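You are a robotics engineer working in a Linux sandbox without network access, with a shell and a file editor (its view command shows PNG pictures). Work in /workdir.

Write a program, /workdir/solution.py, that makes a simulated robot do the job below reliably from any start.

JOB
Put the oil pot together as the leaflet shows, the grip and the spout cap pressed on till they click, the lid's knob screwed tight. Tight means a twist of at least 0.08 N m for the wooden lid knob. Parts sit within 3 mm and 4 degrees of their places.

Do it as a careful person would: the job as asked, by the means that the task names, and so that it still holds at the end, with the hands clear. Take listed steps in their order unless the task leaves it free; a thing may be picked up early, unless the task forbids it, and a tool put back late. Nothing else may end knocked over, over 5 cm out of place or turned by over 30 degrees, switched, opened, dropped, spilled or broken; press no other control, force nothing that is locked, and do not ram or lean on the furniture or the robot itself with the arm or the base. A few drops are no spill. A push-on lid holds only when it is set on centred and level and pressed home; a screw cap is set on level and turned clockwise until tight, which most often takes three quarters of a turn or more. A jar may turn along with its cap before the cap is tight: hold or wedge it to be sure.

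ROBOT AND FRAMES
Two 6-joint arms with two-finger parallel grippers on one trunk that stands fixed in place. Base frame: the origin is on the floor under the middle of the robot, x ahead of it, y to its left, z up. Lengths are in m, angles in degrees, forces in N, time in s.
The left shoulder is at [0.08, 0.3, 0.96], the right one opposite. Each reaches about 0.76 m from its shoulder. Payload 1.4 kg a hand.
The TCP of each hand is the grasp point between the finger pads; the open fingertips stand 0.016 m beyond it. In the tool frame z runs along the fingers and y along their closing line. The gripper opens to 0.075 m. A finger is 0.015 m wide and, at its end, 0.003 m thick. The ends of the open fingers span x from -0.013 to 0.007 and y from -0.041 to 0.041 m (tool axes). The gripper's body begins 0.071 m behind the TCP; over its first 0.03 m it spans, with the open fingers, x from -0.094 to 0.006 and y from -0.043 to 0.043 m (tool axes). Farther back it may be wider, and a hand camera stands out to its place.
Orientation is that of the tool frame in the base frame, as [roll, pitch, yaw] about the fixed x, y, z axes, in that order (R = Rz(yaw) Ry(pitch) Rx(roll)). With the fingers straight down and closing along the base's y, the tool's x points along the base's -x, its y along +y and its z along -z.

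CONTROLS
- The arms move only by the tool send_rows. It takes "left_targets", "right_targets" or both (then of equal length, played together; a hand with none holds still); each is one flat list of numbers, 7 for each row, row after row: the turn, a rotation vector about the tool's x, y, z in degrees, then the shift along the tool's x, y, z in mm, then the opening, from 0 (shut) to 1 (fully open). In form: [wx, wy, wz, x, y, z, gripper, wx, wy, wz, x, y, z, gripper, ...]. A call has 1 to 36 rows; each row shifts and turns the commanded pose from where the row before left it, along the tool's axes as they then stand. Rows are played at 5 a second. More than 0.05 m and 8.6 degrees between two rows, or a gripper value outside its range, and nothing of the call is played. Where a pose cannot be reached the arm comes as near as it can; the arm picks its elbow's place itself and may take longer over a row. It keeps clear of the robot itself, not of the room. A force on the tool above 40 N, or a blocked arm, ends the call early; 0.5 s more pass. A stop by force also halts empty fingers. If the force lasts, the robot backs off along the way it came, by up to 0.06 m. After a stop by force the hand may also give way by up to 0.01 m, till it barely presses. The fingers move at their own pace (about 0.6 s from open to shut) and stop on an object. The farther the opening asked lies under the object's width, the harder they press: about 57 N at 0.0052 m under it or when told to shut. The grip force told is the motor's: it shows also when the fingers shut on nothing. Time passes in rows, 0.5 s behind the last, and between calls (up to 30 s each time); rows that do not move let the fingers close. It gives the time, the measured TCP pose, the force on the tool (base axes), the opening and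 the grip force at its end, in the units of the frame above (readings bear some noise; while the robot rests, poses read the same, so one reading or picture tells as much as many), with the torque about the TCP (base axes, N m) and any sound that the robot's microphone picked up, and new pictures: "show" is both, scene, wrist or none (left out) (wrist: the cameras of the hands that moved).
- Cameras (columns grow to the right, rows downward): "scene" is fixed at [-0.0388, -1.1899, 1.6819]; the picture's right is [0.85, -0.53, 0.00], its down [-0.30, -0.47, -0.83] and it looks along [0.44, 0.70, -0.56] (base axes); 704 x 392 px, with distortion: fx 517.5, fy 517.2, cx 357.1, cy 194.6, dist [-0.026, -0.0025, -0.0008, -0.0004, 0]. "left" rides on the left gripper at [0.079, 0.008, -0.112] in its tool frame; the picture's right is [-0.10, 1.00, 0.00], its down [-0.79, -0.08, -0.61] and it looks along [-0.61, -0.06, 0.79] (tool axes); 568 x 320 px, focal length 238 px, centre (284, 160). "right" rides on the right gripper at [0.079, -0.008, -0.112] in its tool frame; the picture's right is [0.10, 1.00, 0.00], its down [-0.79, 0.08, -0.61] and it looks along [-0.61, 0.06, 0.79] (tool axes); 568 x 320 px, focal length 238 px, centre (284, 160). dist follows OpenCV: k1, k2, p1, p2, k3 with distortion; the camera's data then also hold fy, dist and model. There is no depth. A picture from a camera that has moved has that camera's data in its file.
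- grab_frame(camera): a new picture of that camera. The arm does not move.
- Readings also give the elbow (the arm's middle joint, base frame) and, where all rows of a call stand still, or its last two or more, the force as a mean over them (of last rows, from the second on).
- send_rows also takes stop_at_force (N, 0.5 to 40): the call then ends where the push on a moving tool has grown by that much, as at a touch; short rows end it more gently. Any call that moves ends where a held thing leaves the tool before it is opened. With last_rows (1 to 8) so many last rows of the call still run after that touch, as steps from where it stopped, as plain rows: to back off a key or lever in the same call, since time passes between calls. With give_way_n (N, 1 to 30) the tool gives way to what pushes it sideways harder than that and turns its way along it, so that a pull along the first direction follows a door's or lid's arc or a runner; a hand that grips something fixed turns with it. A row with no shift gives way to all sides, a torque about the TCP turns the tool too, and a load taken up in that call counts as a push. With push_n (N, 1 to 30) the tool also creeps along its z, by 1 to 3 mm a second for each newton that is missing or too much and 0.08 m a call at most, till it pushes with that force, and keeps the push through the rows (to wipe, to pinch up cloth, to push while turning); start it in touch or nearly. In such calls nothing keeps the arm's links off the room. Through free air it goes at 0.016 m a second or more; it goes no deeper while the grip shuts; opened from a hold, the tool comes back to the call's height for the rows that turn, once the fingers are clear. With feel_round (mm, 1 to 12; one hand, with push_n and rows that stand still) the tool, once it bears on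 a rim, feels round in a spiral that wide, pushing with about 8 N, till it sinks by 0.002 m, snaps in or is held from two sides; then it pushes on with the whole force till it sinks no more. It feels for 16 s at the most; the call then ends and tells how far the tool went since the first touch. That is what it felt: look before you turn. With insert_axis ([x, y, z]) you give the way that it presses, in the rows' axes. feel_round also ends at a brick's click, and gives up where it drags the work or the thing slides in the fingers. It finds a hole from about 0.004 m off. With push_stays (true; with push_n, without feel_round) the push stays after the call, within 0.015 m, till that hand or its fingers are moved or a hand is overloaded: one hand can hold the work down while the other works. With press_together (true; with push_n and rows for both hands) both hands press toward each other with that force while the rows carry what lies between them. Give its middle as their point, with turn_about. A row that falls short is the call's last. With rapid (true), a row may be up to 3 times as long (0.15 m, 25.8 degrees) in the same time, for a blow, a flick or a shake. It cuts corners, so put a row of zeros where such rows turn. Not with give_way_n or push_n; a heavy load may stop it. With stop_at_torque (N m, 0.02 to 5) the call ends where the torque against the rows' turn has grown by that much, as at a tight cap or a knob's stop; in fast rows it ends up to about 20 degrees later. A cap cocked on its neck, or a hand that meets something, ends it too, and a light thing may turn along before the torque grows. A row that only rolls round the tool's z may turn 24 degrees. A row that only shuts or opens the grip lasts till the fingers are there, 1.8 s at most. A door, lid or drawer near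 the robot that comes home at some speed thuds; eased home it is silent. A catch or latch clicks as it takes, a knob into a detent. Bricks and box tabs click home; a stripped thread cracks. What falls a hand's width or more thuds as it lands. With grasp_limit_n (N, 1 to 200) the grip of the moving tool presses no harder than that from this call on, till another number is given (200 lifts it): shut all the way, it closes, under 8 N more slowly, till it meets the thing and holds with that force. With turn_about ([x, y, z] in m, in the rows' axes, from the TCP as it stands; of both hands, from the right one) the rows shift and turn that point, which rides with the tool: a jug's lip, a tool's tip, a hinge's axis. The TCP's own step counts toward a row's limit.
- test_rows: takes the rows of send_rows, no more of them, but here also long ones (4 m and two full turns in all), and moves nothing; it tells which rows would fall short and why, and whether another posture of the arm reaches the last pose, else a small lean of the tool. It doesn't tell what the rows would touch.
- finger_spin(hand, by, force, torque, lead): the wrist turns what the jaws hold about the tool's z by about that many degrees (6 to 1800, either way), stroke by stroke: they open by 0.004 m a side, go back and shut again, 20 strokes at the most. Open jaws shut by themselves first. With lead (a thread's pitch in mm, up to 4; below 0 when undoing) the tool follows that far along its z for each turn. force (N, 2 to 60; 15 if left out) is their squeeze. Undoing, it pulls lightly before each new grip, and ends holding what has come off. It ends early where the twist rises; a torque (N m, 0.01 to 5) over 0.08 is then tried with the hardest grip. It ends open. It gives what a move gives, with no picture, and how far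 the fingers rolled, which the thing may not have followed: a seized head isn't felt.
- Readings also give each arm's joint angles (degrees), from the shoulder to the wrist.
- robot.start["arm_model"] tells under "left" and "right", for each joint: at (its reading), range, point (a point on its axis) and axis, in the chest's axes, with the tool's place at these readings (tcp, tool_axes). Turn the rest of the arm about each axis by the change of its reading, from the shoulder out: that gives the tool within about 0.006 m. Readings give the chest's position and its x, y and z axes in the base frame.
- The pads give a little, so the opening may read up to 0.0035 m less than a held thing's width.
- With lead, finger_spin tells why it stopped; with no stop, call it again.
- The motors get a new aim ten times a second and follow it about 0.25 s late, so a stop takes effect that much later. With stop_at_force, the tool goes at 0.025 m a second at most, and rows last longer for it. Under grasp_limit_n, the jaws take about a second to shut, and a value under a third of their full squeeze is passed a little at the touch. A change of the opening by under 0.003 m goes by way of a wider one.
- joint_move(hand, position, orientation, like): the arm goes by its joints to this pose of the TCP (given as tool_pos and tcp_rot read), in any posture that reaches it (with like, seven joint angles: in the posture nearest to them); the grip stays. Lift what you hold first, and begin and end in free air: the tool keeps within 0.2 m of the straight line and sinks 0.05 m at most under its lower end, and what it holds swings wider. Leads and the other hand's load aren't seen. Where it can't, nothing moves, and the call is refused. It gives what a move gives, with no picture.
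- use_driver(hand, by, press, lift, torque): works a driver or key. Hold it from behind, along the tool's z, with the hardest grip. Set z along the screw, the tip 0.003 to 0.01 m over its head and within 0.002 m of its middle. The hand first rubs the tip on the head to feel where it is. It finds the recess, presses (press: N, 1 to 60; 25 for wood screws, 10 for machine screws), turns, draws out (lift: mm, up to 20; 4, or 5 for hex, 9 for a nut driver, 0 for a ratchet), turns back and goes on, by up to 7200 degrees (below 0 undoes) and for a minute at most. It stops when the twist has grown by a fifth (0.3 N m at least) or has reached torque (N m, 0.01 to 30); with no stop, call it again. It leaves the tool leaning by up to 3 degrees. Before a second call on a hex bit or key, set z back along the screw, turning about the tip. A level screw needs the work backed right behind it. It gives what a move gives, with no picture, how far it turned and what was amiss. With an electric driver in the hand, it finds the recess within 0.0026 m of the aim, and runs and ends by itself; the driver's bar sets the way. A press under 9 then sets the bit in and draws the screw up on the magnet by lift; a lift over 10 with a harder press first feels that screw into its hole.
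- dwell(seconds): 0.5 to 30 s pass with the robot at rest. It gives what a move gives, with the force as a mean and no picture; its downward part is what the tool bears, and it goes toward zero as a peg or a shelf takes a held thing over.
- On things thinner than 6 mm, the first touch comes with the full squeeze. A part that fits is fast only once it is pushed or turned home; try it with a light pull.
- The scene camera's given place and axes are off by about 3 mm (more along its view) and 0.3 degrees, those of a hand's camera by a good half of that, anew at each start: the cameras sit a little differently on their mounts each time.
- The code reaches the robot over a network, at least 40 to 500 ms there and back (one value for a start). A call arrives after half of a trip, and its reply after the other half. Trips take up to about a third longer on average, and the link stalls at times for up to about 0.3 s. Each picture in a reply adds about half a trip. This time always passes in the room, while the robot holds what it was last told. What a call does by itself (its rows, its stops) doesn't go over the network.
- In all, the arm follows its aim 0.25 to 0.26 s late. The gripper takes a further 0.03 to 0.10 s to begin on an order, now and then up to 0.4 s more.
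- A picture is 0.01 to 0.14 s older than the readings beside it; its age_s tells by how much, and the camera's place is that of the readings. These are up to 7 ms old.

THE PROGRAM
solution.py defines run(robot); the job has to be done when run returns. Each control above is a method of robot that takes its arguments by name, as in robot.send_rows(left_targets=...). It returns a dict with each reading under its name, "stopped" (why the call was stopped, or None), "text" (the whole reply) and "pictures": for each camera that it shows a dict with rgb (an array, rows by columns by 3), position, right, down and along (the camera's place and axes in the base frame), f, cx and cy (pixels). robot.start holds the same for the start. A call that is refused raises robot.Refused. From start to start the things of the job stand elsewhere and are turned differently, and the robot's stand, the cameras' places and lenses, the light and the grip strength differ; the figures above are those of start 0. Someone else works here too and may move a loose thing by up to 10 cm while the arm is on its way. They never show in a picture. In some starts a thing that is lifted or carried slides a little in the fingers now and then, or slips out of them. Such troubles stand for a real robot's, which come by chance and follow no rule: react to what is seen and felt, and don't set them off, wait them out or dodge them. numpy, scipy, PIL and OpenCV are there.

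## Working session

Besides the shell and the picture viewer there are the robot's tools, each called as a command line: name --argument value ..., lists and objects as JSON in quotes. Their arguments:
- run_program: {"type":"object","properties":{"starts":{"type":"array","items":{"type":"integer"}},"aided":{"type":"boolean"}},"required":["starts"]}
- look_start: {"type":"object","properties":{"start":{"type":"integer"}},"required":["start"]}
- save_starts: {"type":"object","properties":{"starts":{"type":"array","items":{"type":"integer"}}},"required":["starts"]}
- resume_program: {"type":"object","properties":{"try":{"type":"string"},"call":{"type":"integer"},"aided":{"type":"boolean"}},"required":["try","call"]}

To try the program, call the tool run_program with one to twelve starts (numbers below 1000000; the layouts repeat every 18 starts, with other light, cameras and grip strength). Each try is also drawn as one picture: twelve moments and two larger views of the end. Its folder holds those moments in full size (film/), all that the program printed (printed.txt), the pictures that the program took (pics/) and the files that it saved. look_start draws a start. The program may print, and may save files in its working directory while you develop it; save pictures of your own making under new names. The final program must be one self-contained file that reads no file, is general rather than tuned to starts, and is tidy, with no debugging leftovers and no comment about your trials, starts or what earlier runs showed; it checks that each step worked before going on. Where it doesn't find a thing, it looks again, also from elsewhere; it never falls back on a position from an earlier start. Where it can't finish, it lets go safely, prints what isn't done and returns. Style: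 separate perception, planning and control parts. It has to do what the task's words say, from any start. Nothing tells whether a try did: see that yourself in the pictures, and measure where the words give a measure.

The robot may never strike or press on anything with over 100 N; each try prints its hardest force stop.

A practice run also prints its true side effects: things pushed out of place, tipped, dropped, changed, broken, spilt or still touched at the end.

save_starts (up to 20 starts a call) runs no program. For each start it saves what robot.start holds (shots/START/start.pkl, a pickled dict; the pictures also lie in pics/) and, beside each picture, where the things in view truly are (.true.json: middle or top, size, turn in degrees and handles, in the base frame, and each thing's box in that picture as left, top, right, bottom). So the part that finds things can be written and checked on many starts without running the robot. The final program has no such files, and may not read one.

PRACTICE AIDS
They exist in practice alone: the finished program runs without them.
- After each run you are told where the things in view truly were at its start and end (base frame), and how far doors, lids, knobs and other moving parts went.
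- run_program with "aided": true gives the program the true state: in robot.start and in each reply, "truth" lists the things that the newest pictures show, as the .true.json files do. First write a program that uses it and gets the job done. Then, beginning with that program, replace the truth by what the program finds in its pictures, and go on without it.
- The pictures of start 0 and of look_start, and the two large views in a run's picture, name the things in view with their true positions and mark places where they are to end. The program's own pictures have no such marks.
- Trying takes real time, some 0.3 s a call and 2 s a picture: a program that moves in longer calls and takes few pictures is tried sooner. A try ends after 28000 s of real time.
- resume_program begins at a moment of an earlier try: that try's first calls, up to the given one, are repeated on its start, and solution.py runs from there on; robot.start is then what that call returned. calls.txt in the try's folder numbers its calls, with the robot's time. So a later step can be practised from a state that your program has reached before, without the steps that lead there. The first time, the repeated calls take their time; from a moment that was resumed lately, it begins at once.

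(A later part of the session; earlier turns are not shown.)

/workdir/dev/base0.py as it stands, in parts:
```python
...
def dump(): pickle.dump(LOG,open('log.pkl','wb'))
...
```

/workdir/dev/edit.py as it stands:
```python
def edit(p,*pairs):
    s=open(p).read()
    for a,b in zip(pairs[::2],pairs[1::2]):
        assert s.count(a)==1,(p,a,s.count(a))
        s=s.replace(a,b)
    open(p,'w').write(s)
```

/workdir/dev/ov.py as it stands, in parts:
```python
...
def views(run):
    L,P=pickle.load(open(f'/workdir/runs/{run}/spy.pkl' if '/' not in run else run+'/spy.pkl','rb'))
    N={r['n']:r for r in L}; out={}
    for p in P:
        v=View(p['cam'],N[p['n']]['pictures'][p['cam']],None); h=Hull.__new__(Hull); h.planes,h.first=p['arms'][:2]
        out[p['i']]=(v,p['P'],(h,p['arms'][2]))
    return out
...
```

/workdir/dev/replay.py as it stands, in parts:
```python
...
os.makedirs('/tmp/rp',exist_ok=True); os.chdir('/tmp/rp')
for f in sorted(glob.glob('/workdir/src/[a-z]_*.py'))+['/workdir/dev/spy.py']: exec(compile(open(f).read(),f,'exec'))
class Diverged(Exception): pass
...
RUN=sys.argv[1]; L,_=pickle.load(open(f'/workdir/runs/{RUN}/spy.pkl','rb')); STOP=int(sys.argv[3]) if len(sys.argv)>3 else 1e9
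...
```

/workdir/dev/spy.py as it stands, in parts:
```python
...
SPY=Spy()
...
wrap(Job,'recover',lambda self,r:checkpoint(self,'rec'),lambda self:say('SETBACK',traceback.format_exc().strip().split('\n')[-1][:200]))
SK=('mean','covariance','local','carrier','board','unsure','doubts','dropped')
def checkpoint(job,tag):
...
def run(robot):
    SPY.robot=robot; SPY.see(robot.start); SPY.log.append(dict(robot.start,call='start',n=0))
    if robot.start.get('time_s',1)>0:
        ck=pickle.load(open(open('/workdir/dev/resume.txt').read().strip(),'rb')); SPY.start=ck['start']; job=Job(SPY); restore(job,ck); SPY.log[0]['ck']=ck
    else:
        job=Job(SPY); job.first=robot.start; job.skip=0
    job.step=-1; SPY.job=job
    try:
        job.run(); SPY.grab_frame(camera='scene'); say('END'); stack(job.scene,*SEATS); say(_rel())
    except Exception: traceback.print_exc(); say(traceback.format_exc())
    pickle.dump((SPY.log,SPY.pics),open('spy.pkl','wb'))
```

```bash
cd /workdir && grep -v "TEXT\|look \|travel\|fingers\|backoff\|settle" runs/017_start0/trace.txt | sed -n '/CHECKPOINT step 5/,$p' | cut -c1-230
```

```text
[191 321s 384r] CHECKPOINT step 5
[202 342s 406r]   sink -0.3 1.5,0.4,10.3 L4 F1 | -0.1,0.7,5.0 L4 F1 | -0.3,0.5,3.2 L5 F2 | -0.1,0.5,1.0 L5 F1 | 0.2,0.1,-0.3 L4 F-1
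[205 349s 415r] took strainer right lean 10 err[-2.1  0.9 -0.9] tilt 0.8/1 yaw 1.2
[215 362s 436r]   sink -0.6 -0.2,1.4,9.7 L4 F1 | -0.0,1.2,5.1 L4 F0 | 0.0,0.3,1.5 L3 F0 | -0.3,-0.0,0.5 L4 F3 | 0.1,-0.2,0.1 L5 F2 | 0.5,0.1,-0.1 L7 F3 | 0.4,-0.0,-0.6 L10 F5
[219 367s 442r] PUTDOWN strainer [ 420. -370.  788.] err[-1.1  0.4  0.3] tilt 0.0/0 yaw 0.0
[228 384s 457r]   sink -0.3 0.3,2.2,10.1 L4 F2 | 0.7,1.1,4.7 L4 F1 | -1.1,0.6,1.5 L3 F0 | -0.8,-0.3,-0.3 L3 F0
[231 390s 466r] took strainer right lean 30 err[-2.2 -0.1  0.2] tilt 1.0/1 yaw -0.2
[241 411s 496r] lined strainer err[-2.2 -0.4 -0.6] tilt 0.1/0 yaw -0.1 pot err[-2.1  0.3 -0.3] tilt 0.1/0 yaw 0.1 ['right', 'left']
[253 420s 516r]   sink -0.4 -0.2,0.0,4.9 L-2 F-2 | 0.5,0.2,4.1 L-0 F1 | 0.4,-0.3,0.6 L-2 F2 | 0.1,-0.4,0.5 L0 F-1 | 0.3,0.2,0.4 L2 F0 | 0.5,0.5,0.1 L4 F2 | 0.5,0.3,0.1 L6 F2 | 0.6,-0.4,-0.4 L7 F3 | 0.5,0.3,-0.4 L10 F4
[258 426s 524r] PUT strainer pot [0.517, -0.17, 0.838] 104.0
[258 426s 524r]    SITS strainer [ 0.2  0.6  0.3 -0.   0.1 -1.4] TRUE[0.5 0.6 0.1] t0 y1
[258 426s 524r] CHECKPOINT step 6
[264 443s 543r]   sink 20.8 
[274 452s 551r]   sink 1.3 -0.6,0.2,6.2 L2 F1 | 0.9,-0.0,5.5 L5 F2 | 1.2,0.8,5.8 L8 F0 | 1.0,-0.0,1.8 L7 F2 | 1.5,-0.3,1.3 L8 F0
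[279 459s 559r] took lid right lean 40 err[-4.   1.  -0.9] tilt 0.8/1
[288 478s 586r] lined lid err[-2.1  0.7 -0.2] tilt 0.2/1 pot err[-1.3  0.2 -0.2] tilt 0.1/0 yaw 0.1 ['right', 'left']
[297 485s 603r]   sink -0.8 -0.4,0.0,6.7 L-1 F1 | 0.0,0.0,4.9 L0 F1 | -0.4,-0.2,0.5 L-2 F-3 | -0.1,-0.5,0.5 L0 F0 | 1.3,0.5,0.3 L2 F1 | 1.5,-0.0,0.0 L4 F3 | 1.6,-0.3,0.0 L6 F6 | 3.0,0.6,-0.3 L7 F4 | 2.8,0.3,-0.8 L10 F0
[302 490s 611r] PUT lid pot [0.517, -0.17, 0.838] 104.0
[302 490s 611r]    SITS lid [ 0.3 -1.9  0.8 -0.4  0.3 -3.4] TRUE[-0.3 -4.4  0.2] t0
[302 490s 611r] CHECKPOINT step 7
[312 512s 631r]   sink 0.3 -0.2,1.6,9.5 L4 F1 | -0.1,1.5,5.2 L4 F-0 | -0.3,-0.2,2.7 L4 F4 | 0.1,-0.7,0.3 L4 F2
[315 518s 640r] took knob right lean 25 err[-1.   0.8  0.2] tilt 0.6/1
[328 539s 673r] lined knob err[-2.   2.3 -0.2] tilt 0.1/0 pot err[ 0.3  1.8 -0.2] tilt 0.1/0 yaw 0.3 ['right', 'left']
[334 544s 686r]   sink 1.7 -0.4,-0.1,8.2 L3 F2 | 0.0,-0.6,3.0 L2 F0 | 0.0,-0.4,2.9 L4 F2 | 0.0,-0.6,2.3 L5 F3 | 0.2,0.5,2.1 L7 F3 | 0.1,0.1,1.7 L9 F-1
[339 550s 698r] PUT knob pot [0.517, -0.17, 0.838] 104.0
[339 550s 698r]    SITS knob [ 0.6 -0.1  2.3 -0.1  0.  -3.5] TRUE[ 0.2 -2.4  3. ] t0
[339 550s 698r] CHECKPOINT step 8
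[349 568s 717r]   sink -0.4 -1.1,0.7,6.2 L-0 F2 | 0.2,0.6,6.1 L3 F-0 | 0.1,0.7,1.4 L1 F1 | -0.0,0.2,-0.4 L1 F1
[351 570s 723r]   before REL 0 lidyaw 167.0 knobz 0.028 t0 lid [0.2 1.1] TRUE[ 0.5 -1.5  1.2] t0 str TRUE[-0.5 -1.3  0.1] t0 y3 cup TRUE[-0.3 -0.2 -0. ] t0 inhand [ 7.2  0.4 23.1]
[354 581s 751r]   twist 114 stop False shift [4.5 0.7]
[361 591s 765r]   before REL -113 lidyaw 165.0 knobz 0.028 t0 lid [ 1.1 -0.5] TRUE[ 1.4 -1.7  1.2] t0 str TRUE[-0.3 -1.3  0.1] t0 y2 cup TRUE[-0.   0.7 -0. ] t0 inhand [ 5.   0.  24.3]
[364 602s 798r]   twist 114 stop False shift [ 1.5 -1.9]
[370 611s 811r]   before REL -226 lidyaw 164.0 knobz 0.027 t0 lid [ 1. -0.] TRUE[ 1.4 -1.7  0.2] t0 str TRUE[-0.3 -1.3  0.1] t0 y2 cup TRUE[-0.   0.7 -0. ] t0 inhand [ 6.8  0.3 25.5]
[373 620s 844r]   twist 114 stop False shift [ 2.  -1.3]
[379 630s 859r]   before REL -339 lidyaw 164.0 knobz 0.027 t0 lid [ 1.2 -0.4] TRUE[ 1.4 -1.7  0.2] t0 str TRUE[-0.3 -1.3  0.1] t0 y2 cup TRUE[-0.3 -0.2 -0. ] t0 inhand [ 5.3 -0.  23.3]
[382 640s 891r]   twist 114 stop False shift [ 1.3 -2. ]
[393 669s 924r] inspected strainer True
[393 669s 924r]    SITS cup [ 0.5 -0.1 -0.  -0.4  0.4 -0. ] TRUE[-0.3 -0.2 -0. ] t0
[393 669s 924r]    SITS strainer [ 2.8 -1.   1.   0.1 -0.2 -1.2] TRUE[-0.3 -1.3  0.1] t0 y2
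[393 669s 924r]    SITS lid [ 1.4 -1.8  0.2 -0.2  0.  -1.3] TRUE[ 1.4 -1.7  0.2] t0
[403 703s 967r] inspected strainer True
[403 703s 967r]    SITS cup [ 0.1 -0.  -0.  -0.4  0.4  0. ] TRUE[-0.3 -0.2 -0. ] t0
[403 703s 967r]    SITS strainer [ 2.1 -1.1  1.   0.1 -0.4 -1.4] TRUE[-0.3 -1.3  0.1] t0 y2
[403 703s 967r]    SITS lid [ 1.6 -1.7  0.5 -0.2  0.1 -1.5] TRUE[ 1.4 -1.7  0.2] t0
[413 723s 992r]   sink -0.6 -0.7,0.2,7.7 L1 F4 | -0.8,0.6,3.6 L1 F3 | -0.2,0.7,1.6 L1 F2 | 0.0,0.5,-0.6 L-0 F3
[415 725s 998r]   before REL -452 lidyaw 163.0 knobz 0.027 t0 lid [ 1.6 -1.1] TRUE[ 1.4 -1.7  1.2] t0 str TRUE[-0.3 -1.3  0.1] t0 y2 cup TRUE[-0.3 -0.2 -0. ] t0 inhand [ 7.4  0.1 25.8]
[418 737s 1040r]   twist 120 stop False shift [-0.5 -3.9]
[425 747s 1052r]   before REL -568 lidyaw 160.0 knobz 0.027 t0 lid [ 1.4 -0.3] TRUE[ 0.7 -0.5  0.2] t0 str TRUE[-0.3 -1.3  0.1] t0 y2 cup TRUE[-0.3 -0.2 -0. ] t0 inhand [ 5.6  0.  24.2]
[428 759s 1092r]   twist 120 stop False shift [ 0.8 -3.2]
[434 769s 1108r]   before REL -685 lidyaw 157.0 knobz 0.026 t0 lid [ 0.6 -0.6] TRUE[-0.3 -0.2  1.2] t0 str TRUE[-0.3 -1.3  0.1] t0 y2 cup TRUE[-0.3 -0.2 -0. ] t0 inhand [ 6.9  0.1 26.2]
[437 781s 1156r]   twist 120 stop False shift [-0.1 -1.8]
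[443 792s 1174r] inspected strainer True
[443 792s 1174r]    SITS cup [-1.3 -0.4  0.1 -0.4  0.4  0.2] TRUE[-0.3 -0.2 -0. ] t0
[443 792s 1174r]    SITS strainer [ 2.1 -3.   1.3  0.1 -0.3  0.6] TRUE[-0.  -0.3  0.1] t0 y2
[443 792s 1174r]    SITS lid [-0.   0.4  0.2 -0.3  0.1  0.4] TRUE[-0.   0.7  0.2] t0
[452 819s 1213r] inspected strainer True
[452 819s 1213r]    SITS cup [-1.  -0.5  0.  -0.4  0.4  0. ] TRUE[-0.3 -0.2 -0. ] t0
[452 819s 1213r]    SITS strainer [ 1.7 -2.   1.4  0.1 -0.3  0.6] TRUE[-0.  -0.3  0.1] t0 y2
[452 819s 1213r]    SITS lid [ 0.   0.4  0.3 -0.2  0.1  0.5] TRUE[-0.   0.7  0.2] t0
[452 819s 1213r] CHECKPOINT str
[452 819s 1213r] STRAIGHTEN strainer
[464 840s 1246r]   sink -3.0 -1.5,0.9,10.2 L4 F2 | -0.6,0.6,4.8 L4 F2 | -0.3,0.2,2.8 L4 F0 | -0.0,0.9,1.5 L5 F1 | 0.4,0.9,1.1 L6 F1 | -1.0,0.4,-3.0 L3 F0
[484 873s 1308r] inspected strainer True
[484 873s 1308r]    SITS cup [-0.7 -0.4  0.  -0.4  0.4  0.1] TRUE[-0.3 -0.2 -0. ] t0
[484 873s 1308r]    SITS strainer [ 1.4  0.5  1.7  0.2 -0.3  1. ] TRUE[-0.5  0.9  0.1] t0 y1
[484 873s 1308r]    SITS lid [-0.4  2.2  0.7 -0.1  0.2  0.7] TRUE[-0.8  1.9  0.2] t0
[484 873s 1308r] STRAIGHTENED strainer
[493 892s 1335r]   sink 0.4 -0.9,0.5,8.5 L2 F-2 | -0.5,1.0,2.5 L0 F3 | -1.0,0.7,0.4 L-0 F2
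[500 900s 1353r]   before REL -803 lidyaw 156.0 knobz 0.026 t0 lid [-0.   2.5] TRUE[-0.5  2.9  0.2] t0 str TRUE[-0.3  1.9  0.1] t0 y1 cup TRUE[-0.3 -0.2 -0. ] t0 inhand [ 7.5 -0.  27.8]
[503 912s 1399r]   twist 120 stop False shift [5.  0.7]
[509 921s 1418r]   before REL -921 lidyaw 155.0 knobz 0.026 t0 lid [0.1 2.4] TRUE[-0.8  1.9  0.2] t0 str TRUE[-0.5  1.8  0.1] t0 y2 cup TRUE[-0.3 -0.2 -0. ] t0 inhand [ 7.2  0.2 27.6]
[512 934s 1466r]   twist 120 stop False shift [5.  0.7]
[518 943s 1486r]   before REL -1041 lidyaw 154.0 knobz 0.025 t0 lid [0.3 1.4] TRUE[0.2 1.7 1.2] t0 str TRUE[-0.5  1.8  0.1] t0 y2 cup TRUE[-0.3 -0.2 -0. ] t0 inhand [ 6.6 -0.3 26.7]
[520 947s 1501r]   twist 120 stop True shift [ 3.5 -0. ]
[525 953s 1517r]   before REL -1061 lidyaw 154.0 knobz 0.025 t0 lid [0.8 1.7] TRUE[0.2 1.7 1.2] t0 str TRUE[-0.7  0.9  0.1] t0 y2 cup TRUE[-0.3 -0.2 -0. ] t0 inhand [ 6.5 -0.2 27.2]
[528 961s 1548r]   twist 32 stop False shift [ 4.5 -0.8]
[533 967s 1561r]   before REL -1080 lidyaw 143.0 knobz 0.025 t0 lid [1.9 0. ] TRUE[1.9 0.2 1.2] t0 str TRUE[ 0.9 -0.3  0.1] t0 y-2 cup TRUE[-0.3 -0.2 -0. ] t0 inhand [ 4.4  0.  25.3]
[535 970s 1570r]   twist 20 stop True shift [ 1.6 -3.7]
[541 982s 1584r] inspected strainer True
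[541 982s 1584r]    SITS cup [-0.1 -0.3  0.  -0.4  0.4  0.1] TRUE[ 0.7 -0.5 -0. ] t0
[541 982s 1584r]    SITS strainer [ 2.4  0.4  1.9  0.2 -0.4 -1.3] TRUE[ 1.4 -1.5  0.1] t0 y-1
[541 982s 1584r]    SITS lid [ 1.8 -1.8  0.5 -0.2  0.2 -1.7] TRUE[ 1.2 -2.7  0.2] t0
[545 991s 1596r] inspected strainer True
[545 991s 1596r]    SITS cup [ 0.  -0.7  0.  -0.4  0.4  0.2] TRUE[ 0.7 -0.5 -0. ] t0
[545 991s 1596r]    SITS strainer [ 1.9 -0.4  2.1  0.2 -0.4 -1.1] TRUE[ 1.4 -1.5  0.1] t0 y-1
[545 991s 1596r]    SITS lid [ 1.8 -2.1  0.3 -0.2  0.2 -1.5] TRUE[ 1.2 -2.7  0.2] t0
[545 991s 1596r] CHECKPOINT str
[545 991s 1596r] STRAIGHTEN strainer
[553 1002s 1611r]   sink -1.5 -0.5,-1.7,2.6 L-6 F2 | 0.4,-0.8,1.9 L-5 F2 | 0.8,-0.3,-1.5 L-7 F1
[570 1023s 1664r] inspected strainer True
[570 1023s 1664r]    SITS cup [ 0.  -1.   0.1 -0.4  0.4  0.4] TRUE[ 0.7 -0.5 -0. ] t0
[570 1023s 1664r]    SITS strainer [ 1.9 -1.9  2.8 -0.3 -0.3  0. ] TRUE[ 1.  -1.5  0.1] t0 y1
[570 1023s 1664r]    SITS lid [ 1.8 -2.6  0.6 -0.8  0.3 -0.6] TRUE[ 0.5 -1.5  0.2] t0
[570 1023s 1664r] STRAIGHTENED strainer
[570 1023s 1664r] CHECKPOINT str
[570 1023s 1664r] STRAIGHTEN strainer
[577 1033s 1678r]   sink -0.9 -0.2,-2.7,2.4 L-6 F4 | -0.4,-1.1,-0.9 L-7 F1
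[599 1072s 1747r] inspected strainer True
[599 1072s 1747r]    SITS cup [ 0.1 -0.8  0.  -0.4  0.4  0.6] TRUE[ 0.7 -0.5 -0. ] t0
[599 1072s 1747r]    SITS strainer [ 1.2 -0.1  3.   0.3 -0.3 -0. ] TRUE[ 0.7 -2.5  0.1] t0 y1
[599 1072s 1747r]    SITS lid [ 1.1 -0.5  0.7 -0.2  0.2 -0.7] TRUE[ 0.7 -0.5  0.2] t0
[599 1072s 1747r] STRAIGHTENED strainer
[599 1072s 1747r] CHECKPOINT step 9
[601 1079s 1756r] END
[601 1079s 1756r]    SITS grip [-0.   0.1  0.7 -0.  -0.   0. ] TRUE[-0.3  0.3  0.4] t0
[601 1079s 1756r]    SITS cap [ 0.5  0.3  0.1  0.2 -0.1 -0. ] TRUE[-0.5  0.2 -0.3] t0
[601 1079s 1756r]    SITS cup [ 0.1 -0.8  0.  -0.4  0.4  0.6] TRUE[ 0.7 -0.5 -0. ] t0
[601 1079s 1756r]    SITS cartridge [ 0.5 -1.   0.  -0.3  0.1  0.6] TRUE[-0.3 -0.2 -0. ] t0
[601 1079s 1756r]    SITS strainer [ 1.2 -0.1  3.   0.3 -0.3 -0. ] TRUE[ 0.7 -2.5  0.1] t0 y1
[601 1079s 1756r]    SITS lid [ 1.1 -0.5  0.7 -0.2  0.2 -0.7] TRUE[ 0.7 -0.5  0.2] t0
[601 1079s 1756r]    SITS knob [ 1.1 -0.6  0.2  0.3  0.2 -0.7] TRUE[ 0.7 -0.5  0. ] t0
[601 1079s 1756r] REL -1080 lidyaw 146.0 knobz 0.025 t0
```

```bash
cd /workdir && grep -v "TEXT\|look \|travel\|fingers\|backoff\|settle\|sink" runs/017_start11/trace.txt | sed -n '/CHECKPOINT step 8/,$p' | cut -c1-230
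```

```text
[413 638s 845r] CHECKPOINT step 8
[426 660s 872r]   before REL 0 lidyaw -110.0 knobz 0.028 t0 lid [ 4.4 -1.1] TRUE[ 3.  -1.   2.2] t0 str TRUE[2.  0.5 0.1] t0 y0 cup TRUE[1. 1. 0.] t0 inhand [12.   0.3 21.5]
[429 671s 908r]   twist 90 stop False shift [2.2 5. ]
[434 679s 921r]   before REL -85 lidyaw -115.0 knobz 0.028 t0 lid [-0.2 -0.8] TRUE[-2.  -1.   0.2] t0 str TRUE[-0.5  0.5  0.1] t0 y-2 cup TRUE[0. 1. 0.] t0 inhand [ 7.4  0.2 26.3]
[436 684s 939r]   twist 90 stop True shift [ 1.8 -1. ]
[441 690s 951r]   before REL -108 lidyaw -114.0 knobz 0.028 t0 lid [-0.3 -1.1] TRUE[-2.  -2.   1.2] t0 str TRUE[-2.1 -0.5  0.1] t0 y-4 cup TRUE[-1.  1.  0.] t0 inhand [10.3  0.1 22.9]
[444 699s 990r]   twist 32 stop False shift [ 2.3 -1.5]
[451 707s 1004r]   before REL -135 lidyaw -118.0 knobz 0.028 t0 lid [-1.9 -1.9] TRUE[-3.  -1.   1.2] t0 str TRUE[-2.6  0.4  0.1] t0 y-6 cup TRUE[-2.  1.  0.] t0 inhand [ 4.9  0.  20.7]
[454 718s 1041r]   twist 20 stop False shift [ 4.2 -5. ]
[461 726s 1053r]   before REL -151 lidyaw -120.0 knobz 0.028 t0 lid [-1.5 -1.6] TRUE[-2.  -1.2  1.2] t0 str TRUE[-2.4  0.2  0.1] t0 y-6 cup TRUE[-1.   1.9  0. ] t0 inhand [ 7.1  0.6 23.3]
[464 736s 1088r]   twist 90 stop False shift [ 3.4 -5. ]
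[470 745s 1105r]   before REL -238 lidyaw -122.0 knobz 0.028 t0 lid [-1.2 -1.6] TRUE[-2.  -2.2  1.2] t0 str TRUE[-2.9 -0.8  0.1] t0 y-8 cup TRUE[-2.   0.8  0. ] t0 inhand [10.   0.2 26. ]
[472 750s 1123r]   twist 90 stop True shift [ 3.3 -4.6]
[479 758s 1143r]   before REL -256 lidyaw -124.0 knobz 0.027 t0 lid [-2.7 -1.3] TRUE[-4.  -2.2  0.2] t0 str TRUE[-2.7  0.1  0.1] t0 y-9 cup TRUE[-2.   0.8  0. ] t0 inhand [ 6.4  0.4 23.6]
[482 767s 1187r]   twist 32 stop False shift [ 2.5 -5. ]
[489 775s 1209r]   before REL -285 lidyaw -125.0 knobz 0.027 t0 lid [-3.7 -1.3] TRUE[-4.  -1.4  0.2] t0 str TRUE[-2.4 -0.1  0.1] t0 y-9 cup TRUE[-2.   0.7  0. ] t0 inhand [ 5.   0.5 23.5]
[492 786s 1269r]   twist 20 stop False shift [ 2.4 -5. ]
[500 806s 1299r] inspected strainer True
[500 806s 1299r]    SITS cup [-1.5  1.  -1.   0.8 -0.2 -2.1] TRUE[-1.   0.7  0. ] t0
[500 806s 1299r]    SITS strainer [-3.6  1.2  0.2 -0.3  0.1 -9.3] TRUE[-2.2  0.9  0.1] t0 y-10
[500 806s 1299r]    SITS lid [-4.8 -0.3  0.6  0.5  0.3 -8.6] TRUE[-4.   0.6  0.2] t0
[509 831s 1334r] inspected strainer True
[509 831s 1334r]    SITS cup [-1.5  1.2 -1.   0.8 -0.2 -2.2] TRUE[-1.   0.7  0. ] t0
[509 831s 1334r]    SITS strainer [-3.5  1.   0.1 -0.3  0.2 -9.3] TRUE[-2.2  0.9  0.1] t0 y-10
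[509 831s 1334r]    SITS lid [-4.9 -0.2  0.7  0.5  0.2 -7.9] TRUE[-4.   0.6  0.2] t0
[509 831s 1334r] CHECKPOINT str
[509 831s 1334r] STRAIGHTEN strainer
[540 877s 1428r] inspected strainer True
[540 877s 1428r]    SITS cup [-1.7  1.2 -1.   0.9 -0.1 -3.4] TRUE[-1.   0.7  0. ] t0
[540 877s 1428r]    SITS strainer [-2.9 -0.   1.6  0.6  1.   2.4] TRUE[-1.   0.2  0.1] t0 y2
[540 877s 1428r]    SITS lid [-3.6 -1.6  1.7  1.1  0.6  3.4] TRUE[-2.  -0.3  0.2] t0
[540 877s 1428r] STRAIGHTENED strainer
[540 877s 1428r] CHECKPOINT str
[540 877s 1428r] STRAIGHTEN strainer
[570 912s 1507r] inspected strainer True
[570 912s 1507r]    SITS cup [-1.9  1.1 -1.   0.9 -0.  -5. ] TRUE[-1.   0.7  0. ] t0
[570 912s 1507r]    SITS strainer [-2.1  0.7  2.   0.8  1.2  1.9] TRUE[0.2 1.3 0.1] t0 y1
[570 912s 1507r]    SITS lid [-2.5 -0.9  1.7  1.1  0.6  2.5] TRUE[-1.   0.7  0.2] t0
[570 912s 1507r] STRAIGHTENED strainer
[578 934s 1536r] CHECKPOINT rec
[585 942s 1550r] CHECKPOINT rec
[594 955s 1571r] CHECKPOINT rec
[613 975s 1607r]   before REL -303 lidyaw -116.0 knobz 0.027 t0 lid [-0.1 -1. ] TRUE[-1.9 -2.3  1.2] t0 str TRUE[-0.7 -0.8  0.1] t0 y1 cup TRUE[-1.   0.7  0. ] t0 inhand [13.   0.3 22.3]
[616 985s 1643r]   twist 90 stop False shift [ 2.4 -0. ]
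[623 995s 1662r]   before REL -386 lidyaw -121.0 knobz 0.027 t0 lid [-3.1 -0.5] TRUE[-4.  -1.4  1.2] t0 str TRUE[-3.1  0.1  0.1] t0 y-2 cup TRUE[-1.   0.7  0. ] t0 inhand [ 9.7  0.3 25.5]
[626 1005s 1701r]   twist 90 stop False shift [ 1.3 -5. ]
[633 1014s 1714r]   before REL -472 lidyaw -124.0 knobz 0.027 t0 lid [-1.8 -1.6] TRUE[-3.  -1.3  1.2] t0 str TRUE[-2.6 -0.9  0.1] t0 y-4 cup TRUE[-1.   0.7  0. ] t0 inhand [11.5  0.7 23.3]
[636 1026s 1749r]   twist 90 stop False shift [ 3.4 -3.6]
[642 1034s 1763r]   before REL -556 lidyaw -128.0 knobz 0.027 t0 lid [-1.8 -2.2] TRUE[-2.9 -3.3  1.2] t0 str TRUE[-2.1 -1.9  0.1] t0 y-6 cup TRUE[-2.  -0.3  0. ] t0 inhand [ 9.8  0.5 22.7]
[645 1046s 1806r]   twist 90 stop False shift [ 4.5 -3.7]
[657 1083s 1840r] inspected strainer True
[657 1083s 1840r]    SITS cup [-1.7  0.5 -1.   0.9 -0.  -5.2] TRUE[-2.  -0.3  0. ] t0
[657 1083s 1840r]    SITS strainer [-5.6  0.2  2.4  0.2  0.7 -4.5] TRUE[-2.7  1.   0.1] t0 y-8
[657 1083s 1840r]    SITS lid [-3.4 -1.   0.7  0.5  0.1 -4.5] TRUE[-3.  -0.3  0.2] t0
[662 1099s 1856r] inspected strainer True
[662 1099s 1856r]    SITS cup [-1.8  0.6 -1.   0.9 -0.  -5.2] TRUE[-2.  -0.3  0. ] t0
[662 1099s 1856r]    SITS strainer [-4.9  0.3  2.5  0.3  0.6 -5.2] TRUE[-2.7  1.   0.1] t0 y-8
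[662 1099s 1856r]    SITS lid [-3.3 -1.1  0.8  0.5  0.1 -5.3] TRUE[-3.  -0.3  0.2] t0
[662 1099s 1856r] CHECKPOINT str
[662 1099s 1856r] STRAIGHTEN strainer
[686 1131s 1906r] inspected strainer True
[686 1131s 1906r]    SITS cup [-2.   0.4 -0.9  0.9 -0.  -5. ] TRUE[-1.  -0.3  0. ] t0
[686 1131s 1906r]    SITS strainer [-1.1  0.3  1.9  0.7  0.2  0.9] TRUE[0.4 1.3 0.1] t0 y0
[686 1131s 1906r]    SITS lid [ 0.1 -0.6  0.6  0.8 -0.   1. ] TRUE[ 0.  -0.2  0.2] t0
[686 1131s 1906r] STRAIGHTENED strainer
[707 1165s 1954r]   before REL -641 lidyaw -124.0 knobz 0.026 t0 lid [-0.4 -1.7] TRUE[-2.  -1.3  1.2] t0 str TRUE[-1.5 -1.8  0.1] t0 y0 cup TRUE[-1.  -0.3  0. ] t0 inhand [12.7  0.9 24.9]
[710 1176s 1987r]   twist 90 stop False shift [ 3.1 -1.1]
[715 1184s 2001r]   before REL -726 lidyaw -128.0 knobz 0.026 t0 lid [-1.4 -0.2] TRUE[-4.  -0.4  1.2] t0 str TRUE[-2.9  1.1  0.1] t0 y-3 cup TRUE[-1.  -0.3  0. ] t0 inhand [18.9  1.3 29.5]
[718 1195s 2046r]   twist 90 stop False shift [-0.1 -2.8]
[725 1204s 2061r]   before REL -811 lidyaw -130.0 knobz 0.026 t0 lid [-2.9 -1.5] TRUE[-4.  -1.4  1.2] t0 str TRUE[-2.8  0.1  0.1] t0 y-3 cup TRUE[-2.   0.7  0. ] t0 inhand [ 8.4  0.1 22. ]
[728 1216s 2104r]   twist 90 stop False shift [ 2.5 -5. ]
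[734 1224s 2123r]   before REL -897 lidyaw -132.0 knobz 0.026 t0 lid [-4.  -2.9] TRUE[-3.9 -2.6  0.2] t0 str TRUE[-2.6 -0.1  0.1] t0 y-3 cup TRUE[-2.   0.5  0. ] t0 inhand [14.3  0.9 24.5]
[737 1235s 2170r]   twist 90 stop False shift [ 5. -5.]
[745 1256s 2190r] inspected strainer True
[745 1256s 2190r]    SITS cup [-1.9  1.  -0.9  0.9 -0.  -4.8] TRUE[-2.   0.5  0. ] t0
[745 1256s 2190r]    SITS strainer [-3.   1.3  1.9  0.4  0.7 -4.4] TRUE[-3.6  0.9  0.1] t0 y-3
[745 1256s 2190r]    SITS lid [-3.9 -0.7  0.8  0.5  0.1 -3.7] TRUE[-4.   0.4  0.2] t0
[749 1264s 2198r] inspected strainer True
[749 1264s 2198r]    SITS cup [-2.   0.9 -0.9  0.9 -0.  -4.8] TRUE[-2.   0.5  0. ] t0
[749 1264s 2198r]    SITS strainer [-3.2  1.3  1.8  0.4  0.8 -4.2] TRUE[-3.6  0.9  0.1] t0 y-3
[749 1264s 2198r]    SITS lid [-3.9 -0.7  0.9  0.5  0.  -3.5] TRUE[-4.   0.4  0.2] t0
[749 1264s 2198r] CHECKPOINT str
[749 1264s 2198r] STRAIGHTEN strainer
[774 1295s 2266r] inspected strainer True
[774 1295s 2266r]    SITS cup [-2.   0.7 -0.9  1.   0.  -4.7] TRUE[-2.   0.5  0. ] t0
[774 1295s 2266r]    SITS strainer [-1.2  1.   1.9  0.7  0.3  0. ] TRUE[-0.4  2.1  0.1] t0 y0
[774 1295s 2266r]    SITS lid [-1.4  0.2  1.1  0.7 -0.1  0.7] TRUE[-1.1  1.6  0.2] t0
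[774 1295s 2266r] STRAIGHTENED strainer
[782 1306s 2287r]   before REL -983 lidyaw -131.0 knobz 0.025 t0 lid [-1.8  1.4] TRUE[-1.1  1.6  0.2] t0 str TRUE[-0.4  2.1  0.1] t0 y0 cup TRUE[-2.   0.5  0. ] t0 inhand [13.1  0.3 22.1]
[784 1316s 2332r]   twist 96 stop True shift [-3.1 -3.6]
[789 1324s 2348r]   before REL -1063 lidyaw -132.0 knobz 0.025 t0 lid [-2.7  2.7] TRUE[-2.1  2.5  1.2] t0 str TRUE[-2.2  2.   0.1] t0 y-1 cup TRUE[-0.1  1.6  0. ] t0 inhand [12.9  0.8 24.5]
[792 1333s 2387r]   twist 32 stop False shift [-5.  -4.9]
[797 1339s 2399r]   before REL -1080 lidyaw -145.0 knobz 0.025 t0 lid [-3.4  3.6] TRUE[-3.4  4.1  0.2] t0 str TRUE[-1.5  3.6  0.1] t0 y-3 cup TRUE[-1.2  2.3  0. ] t0 inhand [11.2  0.6 25.7]
[799 1343s 2417r]   twist 20 stop True shift [-5. -5.]
[808 1362s 2435r] inspected strainer True
[808 1362s 2435r]    SITS cup [-0.8  2.2 -0.8  1.   0.  -4.8] TRUE[-1.1  1.3  0. ] t0
[808 1362s 2435r]    SITS strainer [-0.1  3.7  1.7  0.7  0.5 -4.2] TRUE[-1.4  2.6  0.1] t0 y-3
[808 1362s 2435r]    SITS lid [-1.7  1.5  0.3  0.5  0.2 -3.4] TRUE[-1.1  1.3  0.2] t0
[812 1370s 2443r] inspected strainer True
[812 1370s 2443r]    SITS cup [-0.8  2.1 -0.8  1.   0.  -4.8] TRUE[-1.1  1.3  0. ] t0
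[812 1370s 2443r]    SITS strainer [-0.7  3.4  1.8  0.7  0.5 -3.9] TRUE[-1.4  2.6  0.1] t0 y-3
[812 1370s 2443r]    SITS lid [-1.7  1.3  0.5  0.5  0.1 -3. ] TRUE[-1.1  1.3  0.2] t0
[812 1370s 2443r] CHECKPOINT str
[812 1370s 2443r] STRAIGHTEN strainer
[839 1403s 2494r] inspected strainer True
[839 1403s 2494r]    SITS cup [-0.9  2.  -0.8  1.   0.1 -6. ] TRUE[-1.1  1.3  0. ] t0
[839 1403s 2494r]    SITS strainer [-0.2  0.1  2.5  1.3  0.8  1.2] TRUE[-0.1 -0.1  0.1] t0 y1
[839 1403s 2494r]    SITS lid [-0.2 -1.9  1.1  0.8  0.4  2. ] TRUE[ 0.1 -1.6  0.2] t0
[839 1403s 2494r] STRAIGHTENED strainer
[839 1403s 2494r] CHECKPOINT step 9
[841 1410s 2502r] END
[841 1410s 2502r]    SITS grip [-0.2  0.8  0.4 -0.1 -0.  -0. ] TRUE[-0.6 -1.2  0.4] t0
[841 1410s 2502r]    SITS cap [ 0.2 -0.6 -0.3  1.   0.2 -0. ] TRUE[-0.2  0.  -0.3] t0
[841 1410s 2502r]    SITS cup [-0.9  2.  -0.8  1.   0.1 -6. ] TRUE[-1.1  1.3  0. ] t0
[841 1410s 2502r]    SITS cartridge [-1.2  1.  -0.5  2.   0.2 -6. ] TRUE[-1.1  1.3  0. ] t0
[841 1410s 2502r]    SITS strainer [-0.2  0.1  2.5  1.3  0.8  1.2] TRUE[-0.1 -0.1  0.1] t0 y1
[841 1410s 2502r]    SITS lid [-0.2 -1.9  1.1  0.8  0.4  2. ] TRUE[ 0.1 -1.6  0.2] t0
[841 1410s 2502r]    SITS knob [ 0.  -1.9  0.2 -0.2  0.1  2. ] TRUE[ 0.1 -1.6  0. ] t0
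[841 1410s 2502r] REL -1080 lidyaw -141.0 knobz 0.025 t0
```

```bash
cd /workdir && export OMP_NUM_THREADS=1 && cat dev/off.py && python - <<'E'
import sys; sys.path.insert(0,'dev')
from edit import edit
edit('dev/spy.py',"SK=('mean',","""OPS=[]; DEPTH=[0]
def record(name):
    f=getattr(Scene,name)
    def g(self,*a):
        if not DEPTH[0]:
            b=[('view',self.views.index(x)) if isinstance(x,View) else ('reply',SPY.n) if isinstance(x,dict) else x for x in a]
            OPS.append((name,b,SPY.n,dict(self.unsure)))
        DEPTH[0]+=1
        try: return f(self,*a)
        finally: DEPTH[0]-=1
    setattr(Scene,name,g)
for _n in 'note add_view find_board study search_missing make_sure search search_seat pick_up slacken loosen hand_over place leave_on_board stir lose disbelieve leave_on_seat'.split():
    if hasattr(Scene,_n): record(_n)
SK=('mean',""","""    pickle.dump((SPY.log,SPY.pics),open('spy.pkl','wb'))""","""    pickle.dump((SPY.log,SPY.pics),open('spy.pkl','wb')); pickle.dump(OPS,open('ops.pkl','wb'))""")
edit('dev/replay.py',"pickle.dump((SPY.log,SPY.pics),open('spy.pkl','wb'))","pickle.dump((SPY.log,SPY.pics),open('spy.pkl','wb')); pickle.dump(OPS,open(f'ops_{RUN}.pkl','wb'))")
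E
(time python dev/replay.py 017_start11 > /tmp/rp11.txt 2>&1) 2>&1 | grep real & (time python dev/replay.py 017_start0 > /tmp/rp0.txt 2>&1) 2>&1 | grep real; wait; tail -3 /tmp/rp11.txt /tmp/rp0.txt | cut -c1-200
```

```text
import sys,pickle,glob,time,os
for f in sorted(glob.glob('/workdir/src/[a-z]_*.py')): exec(compile(open(f).read(),f,'exec'))
np.set_printoptions(suppress=True,linewidth=200,precision=2)
TN={'pot':'oil pot','cup':'filter cup','lid':'oil pot lid','strainer':'mesh strainer','cartridge':'charcoal cartridge','grip':'wooden grip','knob':'wooden lid knob','cap':'spout cap'}
def truepose(n,th):
    T=upright(th['centre'][:2]+[th['centre'][2]-th['size'][2]/2 if th.get('tilt') else th['foot_top_z'][0]],th['yaw']*DEG)
    return T@frame({'pot':[-0.007,0,0],'strainer':[0,0.0135,0]}.get(n,[0,0,0]))
def load(run): return pickle.load(open(f'/workdir/runs/{run}/log.pkl','rb'))
def truths(L):
    T={}
    for r in L:
        for th in r.get('truth') or []: T.setdefault(th['name'],th)
    return {n:truepose(n,T[t]) for n,t in TN.items() if t in T}
def overlay(view,placed,S=3,extra=[]):
    im=cv2.resize(view.rgb.astype(np.uint8),None,fx=S,fy=S,interpolation=cv2.INTER_CUBIC)
    for i,(sh,T) in enumerate(placed):
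        if T[2,3]<0.03: continue
        e=visible_edges(view,sh,T,placed[:i]+placed[i+1:]+extra); e=select(e,view.shows(e.pixels))
        for p,t,g in zip(e.pixels,is_telling(e),e.ring):
            cv2.circle(im,tuple(np.round(((p+.5)*S-.5)*16).astype(int)),14,(0,255,255) if g else (255,255,0) if t else (80,80,255),-1,cv2.LINE_AA,4)
    return im
def save(ims,out,cols=1):
    h=max(i.shape[0] for i in ims);w=max(i.shape[1] for i in ims); W=np.zeros((h*((len(ims)+cols-1)//cols),w*cols,3),np.uint8)
    for k,i in enumerate(ims): W[k//cols*h:k//cols*h+i.shape[0],k%cols*w:k%cols*w+i.shape[1]]=i
    cv2.imwrite('/workdir/pics/'+out,W[...,::-1])
real	0m51.363s
real	1m6.788stail: option used in invalid context -- 3
```

```bash
cd /workdir && tail -n 4 /tmp/rp11.txt | cut -c1-200; tail -n 4 /tmp/rp0.txt | cut -c1-200; diff <(grep -v TEXT /tmp/rp0.txt | sed 's/^\[[^]]*\]//') <(grep -v TEXT runs/017_start0/trace.txt | sed 's/^\[[^]]*\]//') | head -20 | cut -c1-200
```

```text
Done: screw the knob tight.
[839 1403s 66r] CHECKPOINT step 9
[840 1410s 66r]   travel left [285.4 382.1 999.1] q [-18.  -4. 103.  73.  92.  -1.] err [-0.6  3.  -2.3 -0.7  0.3 -0.5]
The oil pot is put together.
Done: screw the knob tight.
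[599 1072s 51r] CHECKPOINT step 9
[600 1079s 51r]   travel left [285.5 382.  999.1] q [-18.  -3. 103.  74.  93.   1.] err [-2.3  0.3  2.3 -0.2  0.2  0.2]
The oil pot is put together.
33d32
< Done: find the parts.
67d65
< Done: put the grip on.
95d92
< Done: put the cap on.
100,101c97
< Setback: the cup is not where it was.
<  SETBACK Setback: the cup is not where it was
---
>  SETBACK <run_path>.Setback: the cup is not where it was
136d131
< Done: put the cup on.
162d156
< Done: put the cartridge on.
202d195
< Done: put the strainer on.
231d223
< Done: put the lid on.
257d248
```

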